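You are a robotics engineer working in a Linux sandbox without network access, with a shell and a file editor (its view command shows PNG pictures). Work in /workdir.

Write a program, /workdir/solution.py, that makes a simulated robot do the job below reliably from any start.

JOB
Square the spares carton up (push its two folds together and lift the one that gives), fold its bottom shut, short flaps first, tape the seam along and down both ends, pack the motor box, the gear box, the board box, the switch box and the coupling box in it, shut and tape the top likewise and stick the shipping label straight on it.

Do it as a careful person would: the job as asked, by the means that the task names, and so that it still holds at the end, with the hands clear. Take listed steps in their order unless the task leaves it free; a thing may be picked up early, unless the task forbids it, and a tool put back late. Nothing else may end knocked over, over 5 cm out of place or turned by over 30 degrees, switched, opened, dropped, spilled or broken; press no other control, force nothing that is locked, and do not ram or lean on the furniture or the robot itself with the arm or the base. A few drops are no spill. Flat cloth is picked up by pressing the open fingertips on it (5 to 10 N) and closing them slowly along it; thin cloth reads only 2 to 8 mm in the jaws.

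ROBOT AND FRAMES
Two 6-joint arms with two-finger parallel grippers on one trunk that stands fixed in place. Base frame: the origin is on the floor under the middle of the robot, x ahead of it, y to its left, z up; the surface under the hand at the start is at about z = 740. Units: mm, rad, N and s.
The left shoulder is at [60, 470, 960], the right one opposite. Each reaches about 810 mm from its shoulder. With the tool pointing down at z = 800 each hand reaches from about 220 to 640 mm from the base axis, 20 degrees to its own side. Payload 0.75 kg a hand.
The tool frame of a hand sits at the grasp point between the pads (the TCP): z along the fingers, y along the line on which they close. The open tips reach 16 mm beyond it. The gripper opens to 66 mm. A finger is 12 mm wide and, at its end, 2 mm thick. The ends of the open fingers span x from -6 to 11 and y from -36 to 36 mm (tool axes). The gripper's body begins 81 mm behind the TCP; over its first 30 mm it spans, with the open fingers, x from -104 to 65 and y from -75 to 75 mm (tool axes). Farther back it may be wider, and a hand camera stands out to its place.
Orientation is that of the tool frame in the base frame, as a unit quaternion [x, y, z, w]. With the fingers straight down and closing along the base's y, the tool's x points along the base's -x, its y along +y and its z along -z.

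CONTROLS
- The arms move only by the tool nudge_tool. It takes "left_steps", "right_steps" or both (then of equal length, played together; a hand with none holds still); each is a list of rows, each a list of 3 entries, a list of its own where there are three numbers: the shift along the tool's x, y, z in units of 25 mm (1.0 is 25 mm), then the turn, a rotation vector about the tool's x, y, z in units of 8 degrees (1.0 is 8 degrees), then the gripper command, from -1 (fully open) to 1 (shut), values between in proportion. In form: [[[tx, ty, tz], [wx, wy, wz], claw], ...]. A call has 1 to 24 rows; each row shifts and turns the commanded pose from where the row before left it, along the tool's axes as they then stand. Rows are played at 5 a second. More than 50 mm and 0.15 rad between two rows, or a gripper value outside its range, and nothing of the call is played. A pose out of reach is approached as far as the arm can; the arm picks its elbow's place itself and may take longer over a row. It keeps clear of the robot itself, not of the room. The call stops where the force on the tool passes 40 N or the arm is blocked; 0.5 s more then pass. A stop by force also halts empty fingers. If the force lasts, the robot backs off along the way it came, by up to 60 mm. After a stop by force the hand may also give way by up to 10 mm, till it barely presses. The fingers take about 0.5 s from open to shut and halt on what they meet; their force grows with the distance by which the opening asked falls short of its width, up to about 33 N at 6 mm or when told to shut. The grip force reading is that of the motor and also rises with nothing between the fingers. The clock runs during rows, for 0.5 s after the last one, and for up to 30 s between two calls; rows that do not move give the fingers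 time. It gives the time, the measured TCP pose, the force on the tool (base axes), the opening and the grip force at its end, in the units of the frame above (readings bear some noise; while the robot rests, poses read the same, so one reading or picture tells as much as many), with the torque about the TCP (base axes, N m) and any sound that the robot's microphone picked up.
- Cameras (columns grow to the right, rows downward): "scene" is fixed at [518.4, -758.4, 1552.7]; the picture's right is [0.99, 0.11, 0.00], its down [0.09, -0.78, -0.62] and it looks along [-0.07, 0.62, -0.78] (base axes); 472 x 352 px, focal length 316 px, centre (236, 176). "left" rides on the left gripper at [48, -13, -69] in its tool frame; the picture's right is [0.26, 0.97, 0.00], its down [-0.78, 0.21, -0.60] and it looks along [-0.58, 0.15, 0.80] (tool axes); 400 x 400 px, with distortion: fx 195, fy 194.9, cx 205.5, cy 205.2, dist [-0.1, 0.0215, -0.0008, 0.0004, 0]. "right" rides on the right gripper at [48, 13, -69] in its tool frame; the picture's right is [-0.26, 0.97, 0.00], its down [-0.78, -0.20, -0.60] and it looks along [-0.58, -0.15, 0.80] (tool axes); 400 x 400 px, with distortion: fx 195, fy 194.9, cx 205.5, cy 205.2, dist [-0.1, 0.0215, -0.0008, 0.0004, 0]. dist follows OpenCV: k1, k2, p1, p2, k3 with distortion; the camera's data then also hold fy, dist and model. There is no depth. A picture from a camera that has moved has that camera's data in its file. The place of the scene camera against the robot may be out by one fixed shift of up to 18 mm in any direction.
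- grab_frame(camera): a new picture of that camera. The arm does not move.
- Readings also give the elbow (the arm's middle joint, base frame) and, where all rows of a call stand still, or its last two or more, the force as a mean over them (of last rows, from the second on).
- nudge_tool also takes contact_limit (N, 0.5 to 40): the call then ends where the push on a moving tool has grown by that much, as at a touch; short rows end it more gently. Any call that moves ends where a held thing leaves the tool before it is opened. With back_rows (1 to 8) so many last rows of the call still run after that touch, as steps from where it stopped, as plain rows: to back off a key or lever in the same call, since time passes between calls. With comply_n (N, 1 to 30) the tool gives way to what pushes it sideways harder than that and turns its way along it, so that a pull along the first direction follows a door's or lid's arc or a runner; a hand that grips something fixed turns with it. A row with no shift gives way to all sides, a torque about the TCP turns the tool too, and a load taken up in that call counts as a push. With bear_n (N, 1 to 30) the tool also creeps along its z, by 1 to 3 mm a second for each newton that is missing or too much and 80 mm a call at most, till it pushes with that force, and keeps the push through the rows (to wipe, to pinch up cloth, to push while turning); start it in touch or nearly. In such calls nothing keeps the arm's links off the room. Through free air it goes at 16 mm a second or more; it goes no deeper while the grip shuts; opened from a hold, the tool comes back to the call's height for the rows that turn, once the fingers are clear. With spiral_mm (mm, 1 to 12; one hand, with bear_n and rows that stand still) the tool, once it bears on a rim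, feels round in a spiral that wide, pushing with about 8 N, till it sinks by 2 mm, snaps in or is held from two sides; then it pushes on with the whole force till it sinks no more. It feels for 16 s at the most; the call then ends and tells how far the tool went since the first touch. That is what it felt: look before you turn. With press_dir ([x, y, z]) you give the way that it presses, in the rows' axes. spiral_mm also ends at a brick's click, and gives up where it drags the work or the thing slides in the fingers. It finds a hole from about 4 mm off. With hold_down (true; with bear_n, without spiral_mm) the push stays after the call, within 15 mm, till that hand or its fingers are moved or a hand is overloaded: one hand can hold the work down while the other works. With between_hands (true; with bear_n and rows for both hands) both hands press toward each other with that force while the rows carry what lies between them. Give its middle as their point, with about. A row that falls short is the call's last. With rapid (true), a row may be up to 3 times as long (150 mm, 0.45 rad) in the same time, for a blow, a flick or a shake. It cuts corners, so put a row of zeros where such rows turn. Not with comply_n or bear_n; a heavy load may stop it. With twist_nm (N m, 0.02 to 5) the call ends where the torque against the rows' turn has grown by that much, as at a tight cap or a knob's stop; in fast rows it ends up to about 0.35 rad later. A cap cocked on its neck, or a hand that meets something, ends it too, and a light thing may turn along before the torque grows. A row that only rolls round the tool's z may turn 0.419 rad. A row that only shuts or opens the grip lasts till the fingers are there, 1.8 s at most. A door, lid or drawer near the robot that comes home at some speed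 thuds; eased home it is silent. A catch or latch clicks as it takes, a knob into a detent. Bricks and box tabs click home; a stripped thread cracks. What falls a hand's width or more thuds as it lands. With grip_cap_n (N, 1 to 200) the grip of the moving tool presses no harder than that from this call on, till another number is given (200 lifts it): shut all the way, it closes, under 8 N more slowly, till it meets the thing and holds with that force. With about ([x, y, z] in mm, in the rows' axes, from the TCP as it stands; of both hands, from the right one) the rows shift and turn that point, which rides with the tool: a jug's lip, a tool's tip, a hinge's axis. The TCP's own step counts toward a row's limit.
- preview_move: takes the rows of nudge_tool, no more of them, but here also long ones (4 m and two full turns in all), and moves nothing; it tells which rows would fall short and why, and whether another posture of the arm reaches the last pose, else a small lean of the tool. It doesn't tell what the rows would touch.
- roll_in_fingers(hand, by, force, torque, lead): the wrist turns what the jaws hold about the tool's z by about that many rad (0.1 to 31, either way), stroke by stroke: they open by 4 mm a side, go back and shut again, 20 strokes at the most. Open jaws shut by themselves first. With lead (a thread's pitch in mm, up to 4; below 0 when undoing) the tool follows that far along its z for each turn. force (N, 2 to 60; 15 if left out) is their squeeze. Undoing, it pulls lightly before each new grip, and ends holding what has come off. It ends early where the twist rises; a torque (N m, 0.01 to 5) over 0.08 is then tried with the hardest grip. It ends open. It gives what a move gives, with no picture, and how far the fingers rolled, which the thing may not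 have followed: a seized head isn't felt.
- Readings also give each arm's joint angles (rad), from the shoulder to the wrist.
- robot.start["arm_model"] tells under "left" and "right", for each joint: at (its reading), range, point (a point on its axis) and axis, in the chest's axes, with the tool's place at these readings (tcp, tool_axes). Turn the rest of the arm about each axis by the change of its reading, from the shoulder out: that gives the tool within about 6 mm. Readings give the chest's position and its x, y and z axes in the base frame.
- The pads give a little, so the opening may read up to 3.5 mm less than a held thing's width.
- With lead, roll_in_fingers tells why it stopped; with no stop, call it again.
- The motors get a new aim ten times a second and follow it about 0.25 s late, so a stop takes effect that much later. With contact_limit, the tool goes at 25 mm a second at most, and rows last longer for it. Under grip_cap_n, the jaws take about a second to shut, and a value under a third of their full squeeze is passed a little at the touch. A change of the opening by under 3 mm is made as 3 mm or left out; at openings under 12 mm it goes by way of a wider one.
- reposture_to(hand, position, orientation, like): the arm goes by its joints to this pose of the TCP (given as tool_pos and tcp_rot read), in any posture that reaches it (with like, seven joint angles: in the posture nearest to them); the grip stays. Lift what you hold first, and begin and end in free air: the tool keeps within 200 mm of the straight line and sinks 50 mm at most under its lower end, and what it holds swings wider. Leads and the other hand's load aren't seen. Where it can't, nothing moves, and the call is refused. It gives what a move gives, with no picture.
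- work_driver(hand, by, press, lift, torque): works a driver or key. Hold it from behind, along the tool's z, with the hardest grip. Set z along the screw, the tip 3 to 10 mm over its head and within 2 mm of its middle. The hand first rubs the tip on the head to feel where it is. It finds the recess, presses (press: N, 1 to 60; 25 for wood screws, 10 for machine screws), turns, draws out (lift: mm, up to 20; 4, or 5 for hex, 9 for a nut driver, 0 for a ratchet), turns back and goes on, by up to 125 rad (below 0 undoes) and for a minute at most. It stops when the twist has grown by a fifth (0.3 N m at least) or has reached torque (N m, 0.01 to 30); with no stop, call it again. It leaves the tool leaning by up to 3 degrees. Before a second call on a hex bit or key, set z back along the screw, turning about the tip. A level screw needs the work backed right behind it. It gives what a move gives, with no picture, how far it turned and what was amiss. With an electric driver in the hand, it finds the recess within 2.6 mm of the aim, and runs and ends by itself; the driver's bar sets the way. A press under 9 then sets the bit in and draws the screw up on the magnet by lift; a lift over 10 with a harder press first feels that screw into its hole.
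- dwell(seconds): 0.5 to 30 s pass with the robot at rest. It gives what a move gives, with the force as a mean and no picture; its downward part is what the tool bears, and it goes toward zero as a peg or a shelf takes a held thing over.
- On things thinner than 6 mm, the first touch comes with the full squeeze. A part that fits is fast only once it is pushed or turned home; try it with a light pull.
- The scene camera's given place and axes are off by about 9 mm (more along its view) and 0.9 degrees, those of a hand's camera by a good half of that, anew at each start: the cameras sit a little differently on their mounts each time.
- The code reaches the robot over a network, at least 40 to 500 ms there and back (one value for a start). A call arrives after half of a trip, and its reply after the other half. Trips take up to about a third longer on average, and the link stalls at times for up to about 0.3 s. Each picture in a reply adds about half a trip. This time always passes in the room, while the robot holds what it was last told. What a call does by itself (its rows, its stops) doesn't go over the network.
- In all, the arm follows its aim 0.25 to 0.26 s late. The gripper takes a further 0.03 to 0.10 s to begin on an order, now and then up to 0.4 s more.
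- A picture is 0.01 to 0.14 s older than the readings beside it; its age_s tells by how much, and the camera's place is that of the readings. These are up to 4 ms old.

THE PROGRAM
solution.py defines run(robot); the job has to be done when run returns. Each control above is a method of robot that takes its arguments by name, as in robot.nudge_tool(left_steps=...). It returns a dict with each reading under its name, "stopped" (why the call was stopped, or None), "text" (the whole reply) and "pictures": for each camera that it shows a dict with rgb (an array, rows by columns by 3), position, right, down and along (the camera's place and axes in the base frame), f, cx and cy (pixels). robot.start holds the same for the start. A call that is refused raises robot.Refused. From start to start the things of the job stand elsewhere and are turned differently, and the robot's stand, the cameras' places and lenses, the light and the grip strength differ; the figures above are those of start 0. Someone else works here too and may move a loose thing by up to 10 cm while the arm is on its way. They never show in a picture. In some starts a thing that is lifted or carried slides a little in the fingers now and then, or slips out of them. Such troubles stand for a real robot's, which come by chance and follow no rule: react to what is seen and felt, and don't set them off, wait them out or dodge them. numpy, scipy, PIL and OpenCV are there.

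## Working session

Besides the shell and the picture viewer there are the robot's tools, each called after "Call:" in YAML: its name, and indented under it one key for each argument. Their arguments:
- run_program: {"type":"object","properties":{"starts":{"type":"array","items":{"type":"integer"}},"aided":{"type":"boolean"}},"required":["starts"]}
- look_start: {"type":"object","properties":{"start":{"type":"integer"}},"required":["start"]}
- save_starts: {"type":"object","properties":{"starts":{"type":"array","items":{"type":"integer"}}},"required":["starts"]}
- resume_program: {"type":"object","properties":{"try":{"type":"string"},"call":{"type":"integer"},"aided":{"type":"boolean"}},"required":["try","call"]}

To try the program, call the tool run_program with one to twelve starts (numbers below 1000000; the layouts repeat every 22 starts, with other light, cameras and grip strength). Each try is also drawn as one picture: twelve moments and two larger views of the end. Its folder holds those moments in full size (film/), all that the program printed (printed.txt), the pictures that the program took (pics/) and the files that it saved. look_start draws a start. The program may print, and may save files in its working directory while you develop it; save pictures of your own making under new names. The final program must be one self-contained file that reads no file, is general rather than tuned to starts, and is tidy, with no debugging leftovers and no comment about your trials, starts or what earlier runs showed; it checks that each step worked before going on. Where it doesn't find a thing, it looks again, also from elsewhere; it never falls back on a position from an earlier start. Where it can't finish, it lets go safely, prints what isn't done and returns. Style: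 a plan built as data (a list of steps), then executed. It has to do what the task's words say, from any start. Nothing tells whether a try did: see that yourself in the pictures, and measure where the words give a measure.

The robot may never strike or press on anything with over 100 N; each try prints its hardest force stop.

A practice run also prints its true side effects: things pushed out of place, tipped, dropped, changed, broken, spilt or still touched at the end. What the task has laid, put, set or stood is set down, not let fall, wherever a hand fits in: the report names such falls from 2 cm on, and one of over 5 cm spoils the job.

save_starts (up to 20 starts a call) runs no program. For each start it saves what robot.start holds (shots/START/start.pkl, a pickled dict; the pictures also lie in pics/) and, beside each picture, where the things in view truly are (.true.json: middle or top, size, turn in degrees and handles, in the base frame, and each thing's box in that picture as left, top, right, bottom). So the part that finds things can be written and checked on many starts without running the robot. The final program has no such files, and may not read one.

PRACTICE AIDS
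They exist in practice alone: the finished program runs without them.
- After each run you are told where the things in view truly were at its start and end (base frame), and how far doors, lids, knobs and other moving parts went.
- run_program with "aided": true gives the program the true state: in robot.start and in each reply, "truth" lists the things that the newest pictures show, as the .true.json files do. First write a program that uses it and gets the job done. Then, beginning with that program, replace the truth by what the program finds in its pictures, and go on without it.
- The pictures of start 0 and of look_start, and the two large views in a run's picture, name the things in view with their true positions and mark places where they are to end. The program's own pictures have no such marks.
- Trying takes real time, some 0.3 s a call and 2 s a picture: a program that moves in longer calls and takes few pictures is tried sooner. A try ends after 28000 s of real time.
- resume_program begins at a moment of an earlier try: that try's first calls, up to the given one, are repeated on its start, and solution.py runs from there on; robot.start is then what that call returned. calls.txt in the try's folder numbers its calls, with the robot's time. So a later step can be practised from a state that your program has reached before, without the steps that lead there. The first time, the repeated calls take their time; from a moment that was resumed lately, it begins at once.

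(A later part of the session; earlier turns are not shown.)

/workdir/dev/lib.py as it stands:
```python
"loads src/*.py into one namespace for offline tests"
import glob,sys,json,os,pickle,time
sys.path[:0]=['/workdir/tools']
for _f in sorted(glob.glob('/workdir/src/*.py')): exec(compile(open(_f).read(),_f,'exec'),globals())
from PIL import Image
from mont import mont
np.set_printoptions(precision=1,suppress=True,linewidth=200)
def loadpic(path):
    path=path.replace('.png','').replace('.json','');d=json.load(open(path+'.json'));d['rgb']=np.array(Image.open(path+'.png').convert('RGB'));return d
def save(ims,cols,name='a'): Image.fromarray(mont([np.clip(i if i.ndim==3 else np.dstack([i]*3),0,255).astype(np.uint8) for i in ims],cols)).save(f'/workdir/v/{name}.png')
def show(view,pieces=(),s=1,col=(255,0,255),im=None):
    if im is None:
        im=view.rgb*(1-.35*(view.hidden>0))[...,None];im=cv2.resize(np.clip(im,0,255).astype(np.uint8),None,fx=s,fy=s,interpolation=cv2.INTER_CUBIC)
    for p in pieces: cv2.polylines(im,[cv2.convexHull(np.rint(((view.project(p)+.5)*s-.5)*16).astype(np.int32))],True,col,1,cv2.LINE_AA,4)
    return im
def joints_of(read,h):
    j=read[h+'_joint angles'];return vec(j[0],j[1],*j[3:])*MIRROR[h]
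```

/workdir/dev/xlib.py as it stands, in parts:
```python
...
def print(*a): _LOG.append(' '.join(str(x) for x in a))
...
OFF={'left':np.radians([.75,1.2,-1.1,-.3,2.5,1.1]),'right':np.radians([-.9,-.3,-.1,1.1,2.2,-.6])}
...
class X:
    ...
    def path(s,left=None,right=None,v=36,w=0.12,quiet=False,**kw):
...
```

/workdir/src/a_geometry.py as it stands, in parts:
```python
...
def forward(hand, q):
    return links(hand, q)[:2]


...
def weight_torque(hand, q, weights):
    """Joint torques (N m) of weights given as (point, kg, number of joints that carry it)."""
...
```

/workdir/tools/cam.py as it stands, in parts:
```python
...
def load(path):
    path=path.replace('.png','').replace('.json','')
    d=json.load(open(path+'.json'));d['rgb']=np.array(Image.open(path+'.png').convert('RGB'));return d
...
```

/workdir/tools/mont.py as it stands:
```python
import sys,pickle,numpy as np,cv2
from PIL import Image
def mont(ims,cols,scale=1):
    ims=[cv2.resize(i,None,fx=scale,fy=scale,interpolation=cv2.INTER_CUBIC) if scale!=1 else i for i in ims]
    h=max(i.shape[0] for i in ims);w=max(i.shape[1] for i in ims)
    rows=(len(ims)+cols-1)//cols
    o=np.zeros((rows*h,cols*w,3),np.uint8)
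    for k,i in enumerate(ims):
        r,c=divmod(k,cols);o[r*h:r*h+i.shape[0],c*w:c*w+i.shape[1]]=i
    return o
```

View /workdir/v/a.png

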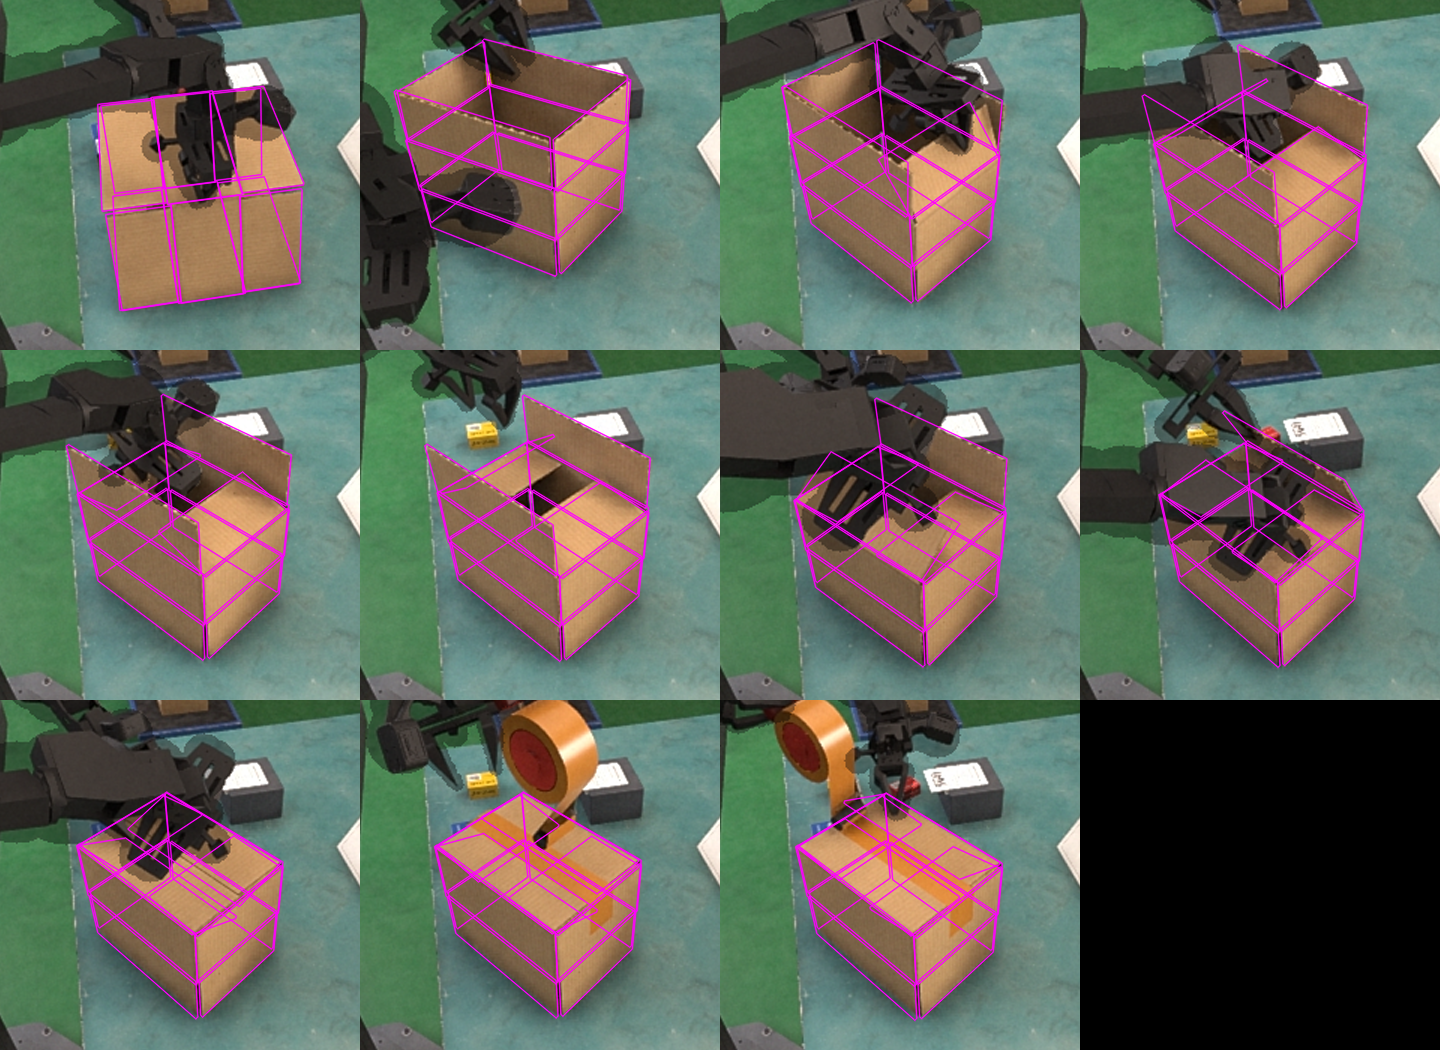

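```bash
cd /workdir; sed -n '/^def longflap/,/^def main/p' dev/e22.py | cut -c1-240; cat > /tmp/a.py <<'E'
import sys;sys.path[:0]=['/workdir/dev']
from lib import *
np.set_printoptions(precision=3)
import xlib
for r in range(49,62):
    f=f'runs/0{r}_start1/log.txt'
    if not os.path.exists(f): continue
    for l in open(f):
        if l.startswith('STATE up'):
            s=json.loads(l[9:]);q=vec(*s['qw']['right']);p,M=forward('right',q)
            for com in (vec(0,0,0),vec(38,7,0)):
                c=p+M@(xlib.MG.T@(com-xlib.PG));print(r,q,'bias',vec(*s['bias']['right']),'tau',weight_torque('right',q,[(c,.5,6)]))
D=json.load(open('runs/049_start1/data.json'))
for d in D:
    if 'right' in d['want']:
        q=vec(*d['want']['right']);p,M=forward('right',q);c=p+M@(xlib.MG.T@(vec(30,5,0)-xlib.PG))
        print(d['n'],joints_of(d['read'],'right')+xlib.OFF['right']-q,weight_torque('right',q,[(c,.5,6)]),d['read']['right_finger_gap'],d['read']['right_contact_force'])
E
python3 /tmp/a.py; grep -h "#" runs/048_start1/log.txt | sed -n 8,40p | cut -c1-130; grep carton runs/048_start1/log.txt | cut -c1-220 | sed -n 4,26p | sed 's/\[[^]]*\] yaw//'
```

```text
def longflap(x,B,n):
    h='left'
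    st=[B.pinch(n,a,72,45,1,1,dz=dz) for a,dz in((0,4),(0,-8),(15,-10),(30,-10),(50,-8))]
    U=[B.upper(n,a,t,66,45,1,gp,dz=dz) for a,t,gp,dz in((53,48,14,-4),(58,35,40,-4),(64,18,66,-4),(75,5,66,-6),(90,0,66,-10))]
    p,M,g=st[0];x.enter(h,[(p-M[:,2]*60,M)]+st+U,g=-1);x.go(h,p,M,v=15);x.grip(h,1)
    for i,s in enumerate(st[1:]+U):
        x.go(h,*s,v=6,w=.06);x.pic('scene',f'{n}{i}');x.carton(i)
def main(x):
#152 l at [ 365.2 -150.8  997.2] e [ 0.1  0.2 -4.8] r [ 0.4  0.6 -0.2] F [-7.9 20.4 -3.7] g 66.0 
#153 l at [ 365.3 -151.2  996.2] e [ 0.2 -0.1 -5.8] r [ 0.5  0.8 -0.1] F [-9.  20.5 -0.4] g 2.4 
#154 l at [ 365.7 -152.2  995.9] e [ 0.6 -1.2  5.9] r [-0.6  0.1  0.2] F [  2.  -10.3  12.3] g 2.4 
#156 l at [ 380.1 -141.3  995.4] e [ 0.7 -1.4  9.8] r [-0.6 -0.7 -0.1] F [  7.4 -16.6   6.5] g 2.5 
#158 l at [ 395.3 -129.9  988.8] e [ 2.5 -0.3 10.2] r [-0.6 -1.1 -0.1] F [  9.2 -13.4   4.3] g 2.6 
#160 l at [ 413.3 -117.   970.6] e [5.8 1.1 5.6] r [-0.4 -0.5  0.6] F [ 2.  -1.2  8. ] g 2.4 
#162 l at [ 406.2 -113.5  965.8] e [-0.3 -1.4  4.2] r [-0.7 -0.1 -0.2] F [  9.2 -14.    1. ] g 14.8 
#164 l at [ 410.  -110.8  961.6] e [-6.6 -6.4  8.4] r [-1.  -0.1 -0.8] F [ 2.2 -2.5 -2. ] g 40.3 
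#166 l at [ 418.5 -104.6  963.5] e [-9.9 -9.5 12.6] r [-1.6  0.3 -0.7] F [-1.9  1.9 -1.1] g 66.0 
#168 l at [ 417.4 -106.7  964.3] e [-13.5 -13.5  17.4] r [-2.4  0.1 -1. ] F [-2.8  2.1  5.4] g 66.0 
#170 l at [ 415.4 -110.8  952.1] e [-16.8 -18.6  20.8] r [-2.8 -0.  -1.4] F [-0.6 -5.1 13.3] g 66.0 
#172 r at [ 489.5 -222.  1020. ] e [0.5 2.1 7.4] r [ 0.7 -0.8  0.2] F [-7.9 -4.  -1.6] g 0.0 
#173 r at [ 492.6 -220.8  962.3] e [3.7 3.2 9.8] r [ 1.4 -1.3  0. ] F [ 1.6 -0.3  3.9] g 0.0 
#174 r at [ 491.6 -220.5  945.3] e [ 2.7  3.5 12.8] r [ 1.4 -1.5  0. ] F [ 0.  -1.8  8.1] g 0.0 
#175 l at [ 429.5  -97.7 1043.6] e [-2.6 -5.5 -7.7] r [ 0.5  0.6 -0.4] F [-10.8  16.9  -5.8] g 66.0 
#177 l at [ 489.7   -9.  1040.6] e [ 3.5  2.2 -3.8] r [0.5 0.3 0.2] F [ 13.8 -14.2   3.3] g 66.0 
#178 l at [509.  -46.9 993.6] e [-0.2 -0.1 -8.4] r [ 0.6  0.6 -0.1] F [-13.5  15.   -4.4] g 66.0 
#179 l at [509.7 -47.9 995.9] e [ 0.5 -1.  -6.1] r [0.7 0.6 0.1] F [-8.3  9.4 -0.8] g 2.5 
#180 l at [510.6 -47.8 995.5] e [ 1.4 -0.9  5.5] r [-0.2 -0.3  0. ] F [ 3.7 -3.1 12. ] g 2.5 
#182 l at [497.5 -55.6 993.2] e [3.6 1.1 7.6] r [-1.1  0.4  0.5] F [ 12.3 -15.8   5.1] g 2.6 
#184 l at [480.6 -66.5 984.8] e [ 0.8 -0.7  6.1] r [-1.1  0.2  0.5] F [ 2.5 -4.4  9.2] g 2.6 
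#186 l at [462.2 -77.4 965.8] e [-1.9 -1.5  0.8] r [-0.3  0.4  0.2] F [-2.2  4.4  7.9] g 2.5 
#188 l at [464.4 -71.  965.6] e [5.7 2.  4. ] r [-0.1 -0.1  0.5] F [  9.3 -15.7   1.1] g 14.0 
#190 l at [460.  -74.1 962.1] e [11.9  5.9  9. ] r [-0.3 -0.5  1. ] F [ 1.  -0.1 -0.8] g 40.6 
#192 l at [451.8 -80.5 964.1] e [16.4  7.6 13.2] r [-0.8 -0.9  1.2] F [-1.3  5.8 -0.3] g 66.0 
#194 l at [450.2 -82.3 967.7] e [17.5  7.5 20.9] r [-1.3 -1.8  0.9] F [1.9 1.  4.6] g 66.0 
#196 l at [444.7 -86.6 941.2] e [13.3  3.9  9.9] r [-0.8 -1.3  0.8] F [ 2.7 -2.1  8.8] g 65.7 
#198 r at [ 489.7 -221.  1022.2] e [0.8 3.  9.6] r [ 0.6 -1.   0.3] F [ 1.2  1.  -5.6] g 0.0 
  carton 0   -52.0 tilt 90; back wall 92; left B 86; left wall 88; right B 90; right wall 88
  carton 1   -52.0 tilt 90; back wall 92; front B 13; left B 86; left wall 88; right B 90; right wall 88
  carton 2   -53.0 tilt 90; back wall 91; front B 27; left B 86; left wall 89; right B 90; right wall 89
  carton 3   -54.0 tilt 90; back wall 91; front B 49; front T 2; left B 88; left wall 89; right B 90; right wall 89
  carton 4   -54.0 tilt 90; back wall 91; front B 41; left B 88; left wall 89; right B 90; right wall 89
  carton 5   -55.0 tilt 90; back wall 91; front B 35; left B 87; left wall 89; right B 90; right wall 89
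  carton 6   -55.0 tilt 90; back wall 91; front B 33; left B 87; left wall 89; right B 89; right wall 89
  carton 7   -55.0 tilt 90; back wall 91; front B 38; left B 87; left wall 89; right B 89; right wall 89
  carton 8   -55.0 tilt 91; back wall 91; front B 43; front T -4; left B 87; left wall 89; right B 89; right wall 89
  carton r   -57.0 tilt 90; back wall 88; front B 90; front T 2; left B 90; left wall 92; right B 90; right wall 92
STATE r {"n": 176, "g": {"left": -1.0, "right": 1.0}, "mem": {}, "nom": {"left": [[423.4455748535938, -101.49304363351932, 1074.1426862077233], [0.40277766308865326, 0.8169026929352555, -0.18963818374740404, 0.3667117446
  carton 0   -57.0 tilt 90; back wall 89; front B 90; front T 2; left B 90; left wall 91; right B 90; right wall 91
  carton 1   -57.0 tilt 90; back B 12; back wall 89; front B 90; front T 2; left B 90; left wall 91; right B 90; right wall 91
  carton 2   -57.0 tilt 90; back B 27; back wall 89; front B 90; left B 90; left wall 91; right B 90; right wall 91
  carton 3   -57.0 tilt 90; back B 48; back wall 89; front B 90; left B 90; left wall 91; right B 90; right wall 91
  carton 4   -57.0 tilt 90; back B 41; back wall 89; front B 90; left B 90; left wall 91; right B 90; right wall 91
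  carton 5   -57.0 tilt 90; back B 36; back wall 89; front B 90; left B 90; left wall 91; right B 90; right wall 91
  carton 6   -57.0 tilt 90; back B 38; back wall 89; front B 90; left B 90; left wall 91; right B 90; right wall 91
  carton 7   -57.0 tilt 90; back B 47; back wall 89; front B 90; left B 90; left wall 91; right B 90; right wall 91
  carton 8   -57.0 tilt 90; back B 88; back wall 89; front B 90; left B 90; left wall 91; right B 90; right wall 91
  carton    -57.0 tilt 90; back B 90; back T 5; back wall 89; front B 90; left B 90; left wall 91; right B 90; right wall 91
STATE l {"n": 199, "g": {"left": -1.0, "right": 1.0}, "mem": {}, "nom": {"left": [[428.17085772009517, -95.29806774511248, 945.1552015805411], [0.43597313265345, 0.8036174694761504, -0.1967944196661153, 0.354116289861625
STATE end {"n": 199, "g": {"left": -1.0, "right": 1.0}, "mem": {}, "nom": {"left": [[428.17085772009517, -95.29806774511248, 945.1552015805411], [0.43597313265345, 0.8036174694761504, -0.1967944196661153, 0.3541162898616Traceback (most recent call last):
  File "/tmp/a.py", line 12, in <module>
    c=p+M@(xlib.MG.T@(com-xlib.PG));print(r,q,'bias',vec(*s['bias']['right']),'tau',weight_torque('right',q,[(c,.5,6)]))
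           ^^^^^^^
AttributeError: module 'xlib' has no attribute 'MG'
```

```bash
cd /workdir; ls; ls src dev; wc src/*; cat src/a_geometry.py
```

```text
dev
pics
runs
shots
solution.py
src
start0
tools
v
dev:
b.py
cl.py
e1.py
e10.py
e11.py
e12.py
e13.py
e14.py
e15.py
e16.py
e17.py
e18.py
e19.py
e2.py
e20.py
e21.py
e22.py
e23.py
e24.py
e25.py
e26.py
e27.py
e28.py
e29.py
e3.py
e30.py
e31.py
e32.py
e33.py
e4.py
e40.py
e5.py
e6.py
e7.py
e8.py
e9.py
geo.py
gunlib.py
lib.py
p
stand.py
xlib.py

src:
a_geometry.py
b_things.py
c_vision.py
d_calibration.py
e_survey.py
  266  1372  9543 src/a_geometry.py
  139   953  6430 src/b_things.py
  221  1250 10951 src/c_vision.py
  126   659  5569 src/d_calibration.py
  158   871  7285 src/e_survey.py
  910  5105 39778 total
"""Erect, tape, pack, close and label the spares carton with two arms.

Lengths are in mm. Joint angles are in rad, all other angles in degrees.
A pose is (position, axes), with the frame's axes as the columns of a matrix.
"""
import copy
import itertools
from dataclasses import dataclass, replace

import cv2
import numpy as np
from scipy.ndimage import map_coordinates, uniform_filter1d
from scipy.optimize import least_squares
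from scipy.spatial.transform import Rotation

HANDS = ('left', 'right')
TABLE = 740.0
UP = np.array([0.0, 0.0, 1.0])
SIGNS = np.array(list(itertools.product((-1.0, 1.0), repeat=3)))


class Failed(Exception):
    """A step did not have the result it should have."""


# ---------------------------------------------------------------- geometry

def vec(*values):
    return np.array(values, float)


def norm(v):
    return float(np.linalg.norm(v))


def unit(v):
    return np.asarray(v, float) / norm(v)


def cross(a, b):
    return vec(a[1] * b[2] - a[2] * b[1], a[2] * b[0] - a[0] * b[2], a[0] * b[1] - a[1] * b[0])


def sin(degrees):
    return np.sin(np.radians(degrees))


def cos(degrees):
    return np.cos(np.radians(degrees))


def heading(yaw, dip=0.0):
    """Unit vector along the compass angle yaw, pointing down by dip."""
    return vec(cos(yaw) * cos(dip), sin(yaw) * cos(dip), -sin(dip))


def bearing(v):
    return float(np.degrees(np.arctan2(v[1], v[0])))


def ramp(value, zero, one):
    return np.clip((value - zero) / (one - zero), 0, 1)


def turn(axis, rad):
    """Rotation about coordinate axis 0, 1 or 2; rad may be an array."""
    i, j = (axis + 1) % 3, (axis + 2) % 3
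    m = np.zeros(np.shape(rad) + (3, 3))
    m[..., axis, axis] = 1
    m[..., i, i] = m[..., j, j] = np.cos(rad)
    m[..., j, i] = np.sin(rad)
    m[..., i, j] = -m[..., j, i]
    return m


def yawed(yaw):
    return turn(2, np.radians(yaw))


def spin(rotation_vector):
    return cv2.Rodrigues(np.array(rotation_vector, float))[0]


def spin_of(axes):
    return Rotation.from_matrix(axes).as_rotvec()


def axes_zx(z, x):
    z = unit(z)
    x = unit(x - z * (x @ z))
    return np.column_stack([x, cross(z, x), z])


def axes_zy(z, y):
    z = unit(z)
    y = unit(y - z * (y @ z))
    return np.column_stack([cross(y, z), y, z])


def compose(a, b):
    return a[0] + a[1] @ b[0], a[1] @ b[1]


def invert(a):
    return -a[1].T @ a[0], a[1].T


def shifted(pose, shift):
    return (pose[0] + shift,) + tuple(pose[1:])


def between(a, b, stride, swing):
    """Poses from a (left out) to b, at most stride mm and swing rad apart."""
    return blend(a, b, step_count(a, b, stride, swing))


def step_count(a, b, stride, swing):
    need = max(norm(b[0] - a[0]) / stride, norm(spin_of(a[1].T @ b[1])) / swing)
    return max(1, int(np.ceil(need - 1e-6)))


def blend(a, b, count):
    twist = spin_of(a[1].T @ b[1])
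    return [(a[0] + (b[0] - a[0]) * t, a[1] @ spin(twist * t))
            for t in np.arange(1, count + 1) / count]


def block(centre, axes, size):
    """A cuboid as four rows: its centre and its three half edges."""
    return np.vstack([centre, (axes * np.asarray(size, float) / 2).T])


def corners(blocks):
    blocks = np.asarray(blocks)
    return blocks[..., :1, :] + SIGNS @ blocks[..., 1:, :]


def room_to_blocks(balls, blocks):
    """Distance of each ball (x, y, z, radius) from the nearest block."""
    blocks = np.asarray(blocks)
    half = np.linalg.norm(blocks[:, 1:], axis=2)
    edges = blocks[:, 1:] / half[..., None]
    along = (balls[..., :3] @ edges.reshape(-1, 3).T).reshape(balls.shape[:-1] + half.shape)
    out = np.abs(along - np.einsum('nij,nj->ni', edges, blocks[:, 0])) - half
    distance = np.linalg.norm(np.maximum(out, 0), axis=-1) + np.minimum(out.max(-1), 0)
    return distance.min(-1) - balls[..., 3]


def room_to_balls(balls, others):
    """Distance of each ball from the nearest of the other balls."""
    a, b = balls[..., :3], others[:, :3]
    square = (a * a).sum(-1)[..., None] + (b * b).sum(-1) - 2 * a @ b.T
    return (np.sqrt(np.maximum(square, 0)) - others[:, 3]).min(-1) - balls[..., 3]


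# -------------------------------------------------------------- kinematics

SHOULDER = {'left': vec(60, 470, 960), 'right': vec(60, -470, 960)}
MIRROR = {'left': vec(-1, 1, 1, -1, 1, -1), 'right': np.ones(6)}
CAMERA = {'left': vec(48, -13, -69), 'right': vec(48, 13, -69)}
UPPER_ARM, FOREARM, HAND_LENGTH, CRANK = 305.9, 300.0, 199.7, 0.1974
REACH = 600.0
LOWEST = vec(-3.054, -1.815, 0.035, -3.054, -1.833, -3.054)
HIGHEST = vec(3.054, 1.222, 3.107, 3.054, 2.199, 3.054)
TOOL_IN_WRIST = np.array([[0, 0, 1.0], [0, 1, 0], [-1, 0, 0]])
OPEN, SHUT = 66.0, 0.0
TIP = 16.0
PLATFORM = block(vec(-120, 0, 783), np.eye(3), (600, 1400, 100))


def links(hand, q):
    """Tool position and axes, elbow, wrist and joint axes; q may be a stack of postures."""
    q = np.asarray(q, float)
    waist = turn(2, q[..., 0])
    elbow = SHOULDER[hand] + (waist @ turn(1, q[..., 1] + CRANK))[..., 2] * UPPER_ARM
    forearm = waist @ turn(1, q[..., 1] + q[..., 2] - np.pi / 2)
    wrist = elbow + forearm[..., 0] * FOREARM
    rolled = forearm @ turn(0, q[..., 3])
    axes = rolled @ turn(1, q[..., 4]) @ turn(0, q[..., 5]) @ TOOL_IN_WRIST
    hinges = (waist[..., 2], waist[..., 1], waist[..., 1], forearm[..., 0], rolled[..., 1],
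              axes[..., 2])
    return wrist + axes[..., 2] * HAND_LENGTH, axes, elbow, wrist, hinges


def forward(hand, q):
    return links(hand, q)[:2]


def inverse(hand, pose, flipped):
    """Joint angles for a tool pose, and how far the wrist is from the shoulder."""
    wrist = pose[0] - pose[1][:, 2] * HAND_LENGTH - SHOULDER[hand]
    span = norm(wrist)
    length = np.clip(span, 20, UPPER_ARM + FOREARM - 1e-6)
    slope = np.arctan2(np.hypot(wrist[0], wrist[1]), wrist[2])
    inner = np.arccos((UPPER_ARM ** 2 + length ** 2 - FOREARM ** 2) / (2 * UPPER_ARM * length))
    outer = np.arccos((FOREARM ** 2 + length ** 2 - UPPER_ARM ** 2) / (2 * FOREARM * length))
    waist, shoulder = np.arctan2(wrist[1], wrist[0]), slope - inner - CRANK
    elbow = slope + outer - shoulder
    rest = (turn(2, waist) @ turn(1, shoulder + elbow - np.pi / 2)).T @ pose[1] @ TOOL_IN_WRIST.T
    side = -1 if flipped else 1
    bend = side * np.arccos(np.clip(rest[0, 0], -1, 1))
    roll = np.arctan2(side * rest[1, 0], -side * rest[2, 0])
    twist = np.arctan2(side * rest[0, 1], side * rest[0, 2])
    return vec(waist, shoulder, elbow, roll, bend, twist), span


def follow(hand, poses, flipped):
    """Postures along straight moves through the poses, and their slack (below 0: impossible)."""
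    fine = [poses[0]] + [p for a, b in zip(poses, poses[1:]) for p in between(a, b, 30, 0.15)]
    path, spans = zip(*(inverse(hand, pose, flipped) for pose in fine))
    path = np.array(path)
    jump = np.abs(np.diff(path, axis=0)).max(initial=0)
    slack = min((path - LOWEST).min(), (HIGHEST - path).min(), (REACH - max(spans)) / 50,
                np.abs(path[:, 4]).min() - 0.15, (0.6 - jump) * 2)
    return path, slack


def weight_torque(hand, q, weights):
    """Joint torques (N m) of weights given as (point, kg, number of joints that carry it)."""
    _, _, elbow, wrist, hinges = links(hand, q)
    pivots = [SHOULDER[hand]] * 2 + [elbow] + [wrist] * 3
    torque = np.zeros(6)
    for point, mass, joints in weights:
        for j in range(joints):
            torque[j] += cross(point - pivots[j], -UP) @ hinges[j] * mass * 0.00981
    return torque


def hand_balls(hand, gap):
    """The gripper as balls in its tool frame; the first FINGER_BALLS are the fingers."""
    balls = []
    for z, side in itertools.product((13, 4, -6, -18, -32, -46, -62), (-1, 1)):
        share = min(1, (TIP - z) / 64)
        radius = 1 + 10 * share
        spread = (6 + 22 * share if z > -55 else 19) - radius
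        balls += [(x + 1, side * (gap / 2 + 6 * share + radius), z, radius + 1)
                  for x in (-spread, 0, spread)]
    balls += [(x, y, -91, 15) for x in (-7, 7) for y in np.linspace(-63, 63, 7)]
    balls += [(-8, 0, -122, 28), (-8, 0, -150, 28), (0, 0, -180, 26), (0, 0, -200, 28),
              (-45, 0, -115, 20), (-62, 0, -110, 21), (-82, 0, -107, 27),
              (30, CAMERA[hand][1], -84, 9), (49, CAMERA[hand][1], -75, 14)]
    return np.array(balls, float)


FINGER_BALLS = 42
FOREARM_BALLS = np.array([(0.12, 36), (0.25, 38), (0.38, 30), (0.5, 26), (0.62, 26), (0.75, 30),
                          (0.88, 36), (1, 40)])
UPPER_ARM_BALLS = np.array([(0.15, 36), (0.3, 36), (0.45, 36), (0.6, 36), (0.75, 36), (0.9, 40)])


def arm_balls(hand, q, on_tool):
    """The whole arm as balls in the base frame, beginning with the balls on_tool."""
    position, axes, elbow, wrist, _ = (np.asarray(part) for part in links(hand, q))
    centres = [position[..., None, :] + on_tool[:, :3] @ np.swapaxes(axes, -1, -2)]
    for start, end, balls in ((wrist, elbow, FOREARM_BALLS),
                              (elbow, SHOULDER[hand], UPPER_ARM_BALLS)):
        centres.append(start[..., None, :] + balls[:, :1] * (end - start)[..., None, :])
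    centres = np.concatenate(centres, axis=-2)
    radii = np.concatenate([on_tool[:, 3], FOREARM_BALLS[:, 1], UPPER_ARM_BALLS[:, 1]])
    radii = np.broadcast_to(radii[:, None], centres.shape[:-1] + (1,))
    return np.concatenate([centres, radii], axis=-1)


def at_tip(point, axes, gap, across=0.0):
    """Waypoint that puts the fingers' end (across: along the jaws' line) on a point."""
    return point - axes @ vec(0, across, TIP), axes, gap
```

```bash
cd /workdir; cat src/b_things.py; cat dev/lib.py
```

```text
# ------------------------------------------------------------------ things

BOXES = {'motor box': ('blue', (92, 48, 46)), 'gear box': ('yellow', (62, 50, 32)),
         'board box': ('green', (75, 50, 22)), 'switch box': ('red', (56, 40, 26)),
         'coupling box': ('white', (56, 38, 30))}
LENGTH, WIDTH, BOARD, FLAP = 240.0, 170.0, 4.0, 86.0
LONG_CREASE, SHORT_CREASE = 50.5, 46.5
SIDES = ('left', 'right', 'front', 'back')
FEEDER_SIZE, LABEL_SIZE, LABEL_AHEAD = (118, 120, 75), (114, 76), 25.0


@dataclass
class Carton:
    """The carton as a tube with a flap at either end of each wall.

    Its axes run toward the left (short) wall, toward the front (long) wall and along the tube,
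    toward the upper flaps. The flaps' angles are in the order of SIDES; 90 is shut.
    """
    centre: np.ndarray
    axes: np.ndarray
    opening: float = 90.0
    upper: tuple = (0, 0, 0, 0)
    lower: tuple = (0, 0, 0, 0)

    @classmethod
    def lying(cls, x, y, yaw, opening):
        """Lying on the long wall whose middle is at (x, y); yaw points to its left."""
        left = heading(yaw)
        rise = UP * sin(opening) - left * cos(opening)
        centre = vec(x, y, TABLE + BOARD) + rise * WIDTH / 2
        return cls(centre, np.column_stack([left, -UP, cross(UP, left)]), opening)

    @classmethod
    def standing(cls, x, y, yaw, opening=90.0, upper=(0, 0, 0, 0), shut_below=False):
        height = LONG_CREASE + (1 if shut_below else FLAP + 1)
        return cls(vec(x, y, TABLE + height), yawed(yaw), opening, tuple(upper),
                   (90 * shut_below,) * 4)

    @property
    def yaw(self):
        return bearing(self.axes[:, 0])

    def wall(self, side):
        """Middle of a wall's inner face, its outward normal, direction, length and half height."""
        left, front, _ = self.axes.T
        across = front * sin(self.opening) + left * cos(self.opening)
        if side in ('left', 'right'):
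            sign = 1 if side == 'left' else -1
            outward = sign * (left * sin(self.opening) - front * cos(self.opening))
            return self.centre + sign * left * LENGTH / 2, outward, across, WIDTH, SHORT_CREASE
        sign = 1 if side == 'front' else -1
        return self.centre + sign * across * WIDTH / 2, sign * front, left, LENGTH, LONG_CREASE

    def blocks(self):
        """The four walls, then the upper and the lower flaps."""
        walls, flaps, axis = [], {1: [], -1: []}, self.axes[:, 2]
        for side, upper, lower in zip(SIDES, self.upper, self.lower):
            middle, outward, along, length, half = self.wall(side)
            walls.append([middle + outward * BOARD / 2, along * length / 2, axis * half,
                          outward * BOARD / 2])
            for end, angle in ((1, upper), (-1, lower)):
                radial = end * axis * cos(angle) - outward * sin(angle)
                face = outward * cos(angle) + end * axis * sin(angle)
                crease = middle + outward * BOARD / 2 + end * axis * (half - sin(angle))
                flaps[end].append([crease + radial * FLAP / 2, along * (length / 2 - 3),
                                   radial * FLAP / 2, face * BOARD / 2])
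        return np.array(walls + flaps[1] + flaps[-1])

    def folded(self, **angles):
        return replace(self, upper=tuple(angles.get(s, a) for s, a in zip(SIDES, self.upper)))

    def at(self, left, front, above):
        """A point given along the carton's axes, from the middle of its shut upper face."""
        return self.centre + self.axes @ vec(left, front, above + LONG_CREASE + 1)

    def flap(self, side, angle, along, radius):
        """A point inside an upper flap, with the flap's radial, normal and crease directions."""
        middle, outward, crease, _, half = self.wall(side)
        axis = self.axes[:, 2]
        radial = axis * cos(angle) - outward * sin(angle)
        point = middle + outward * BOARD / 2 + axis * half + crease * along + radial * radius
        return point, radial, outward * cos(angle) + axis * sin(angle), crease

    def pinch(self, side, angle, along, lean, camera, gap=SHUT, press=0.0):
        """Waypoint that holds a flap by its faces at a fold angle.

        The hand leans along the crease; camera (1 or -1) is the way along it that its camera is on.
        """
        point, radial, _, crease = self.flap(side, angle, along, 70)
        axes = axes_zx(-radial * cos(lean) - crease * sin(lean), crease * camera)
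        return point - UP * press, axes, gap

    def stroke(self, side, angle, along, lean, camera, tilt, gap, radius=56):
        """Waypoint with the hand as in a pinch at angle tilt and its outer fingertip on the flap."""
        axes = self.pinch(side, tilt, along, lean, camera)[1]
        point, _, normal, _ = self.flap(side, angle, along, radius)
        outer = np.sign(axes[:, 1] @ self.flap(side, tilt, along, radius)[2])
        return at_tip(point + normal * BOARD / 2, axes, gap, outer * gap / 2)


def box_block(size, x, y, yaw, floor=TABLE):
    return block(vec(x, y, floor + size[2] / 2), yawed(yaw), size)


def label_block(x, y, yaw):
    """The label on its feeder; yaw points from the free end to the feeder's back."""
    return box_block(LABEL_SIZE + (0.4,), x, y, yaw, TABLE + FEEDER_SIZE[2])


def feeder_block(x, y, yaw):
    return box_block(FEEDER_SIZE, *(vec(x, y, 0) + heading(yaw) * LABEL_AHEAD)[:2], yaw)


# The tape gun's frame: x from the handle to the roller, z along the roll's axle.
GUN_HEIGHT = 29.0
ROLL, ROLLER = vec(38, 7.5, 0), vec(141.5, -50.5, 0)
HANDLE = block(vec(-89, -17, 0), np.eye(3), (128, 22, 32))
HUB = np.array([ROLL + heading(a) * 37 + UP * 26 for a in range(0, 360, 15)])
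GUN_BALLS = np.array(
    [(*ROLLER[:2], z, 12) for z in (-14, 0, 14)]
    + [(*(ROLL + heading(a) * 40)[:2], z, 15) for a in range(0, 360, 30) for z in (-12, 12)]
    + [(x, -17, 0, 16) for x in np.linspace(-140, -30, 7)]
    + [(x, y, z, 10) for x, y in ((128, -22), (110, -35), (110, -10)) for z in (-18, 18)], float)


def gun_lying(x, y, yaw):
    return vec(x, y, TABLE + GUN_HEIGHT), yawed(yaw)


def gun_red_parts(pose):
    return [pose[0] + part @ pose[1].T for part in (corners(HANDLE), HUB)]


def gun_blocks(pose):
    parts = (HANDLE, block(ROLL, np.eye(3), (110, 110, 58)),
             block(vec(122, -32, 0), np.eye(3), (64, 62, 58)))
    return [np.vstack([pose[0] + pose[1] @ part[0], part[1:] @ pose[1].T]) for part in parts]
"loads src/*.py into one namespace for offline tests"
import glob,sys,json,os,pickle,time
sys.path[:0]=['/workdir/tools']
for _f in sorted(glob.glob('/workdir/src/*.py')): exec(compile(open(_f).read(),_f,'exec'),globals())
from PIL import Image
from mont import mont
np.set_printoptions(precision=1,suppress=True,linewidth=200)
def loadpic(path):
    path=path.replace('.png','').replace('.json','');d=json.load(open(path+'.json'));d['rgb']=np.array(Image.open(path+'.png').convert('RGB'));return d
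def save(ims,cols,name='a'): Image.fromarray(mont([np.clip(i if i.ndim==3 else np.dstack([i]*3),0,255).astype(np.uint8) for i in ims],cols)).save(f'/workdir/v/{name}.png')
def show(view,pieces=(),s=1,col=(255,0,255),im=None):
    if im is None:
        im=view.rgb*(1-.35*(view.hidden>0))[...,None];im=cv2.resize(np.clip(im,0,255).astype(np.uint8),None,fx=s,fy=s,interpolation=cv2.INTER_CUBIC)
    for p in pieces: cv2.polylines(im,[cv2.convexHull(np.rint(((view.project(p)+.5)*s-.5)*16).astype(np.int32))],True,col,1,cv2.LINE_AA,4)
    return im
def joints_of(read,h):
    j=read[h+'_joint angles'];return vec(j[0],j[1],*j[3:])*MIRROR[h]
```

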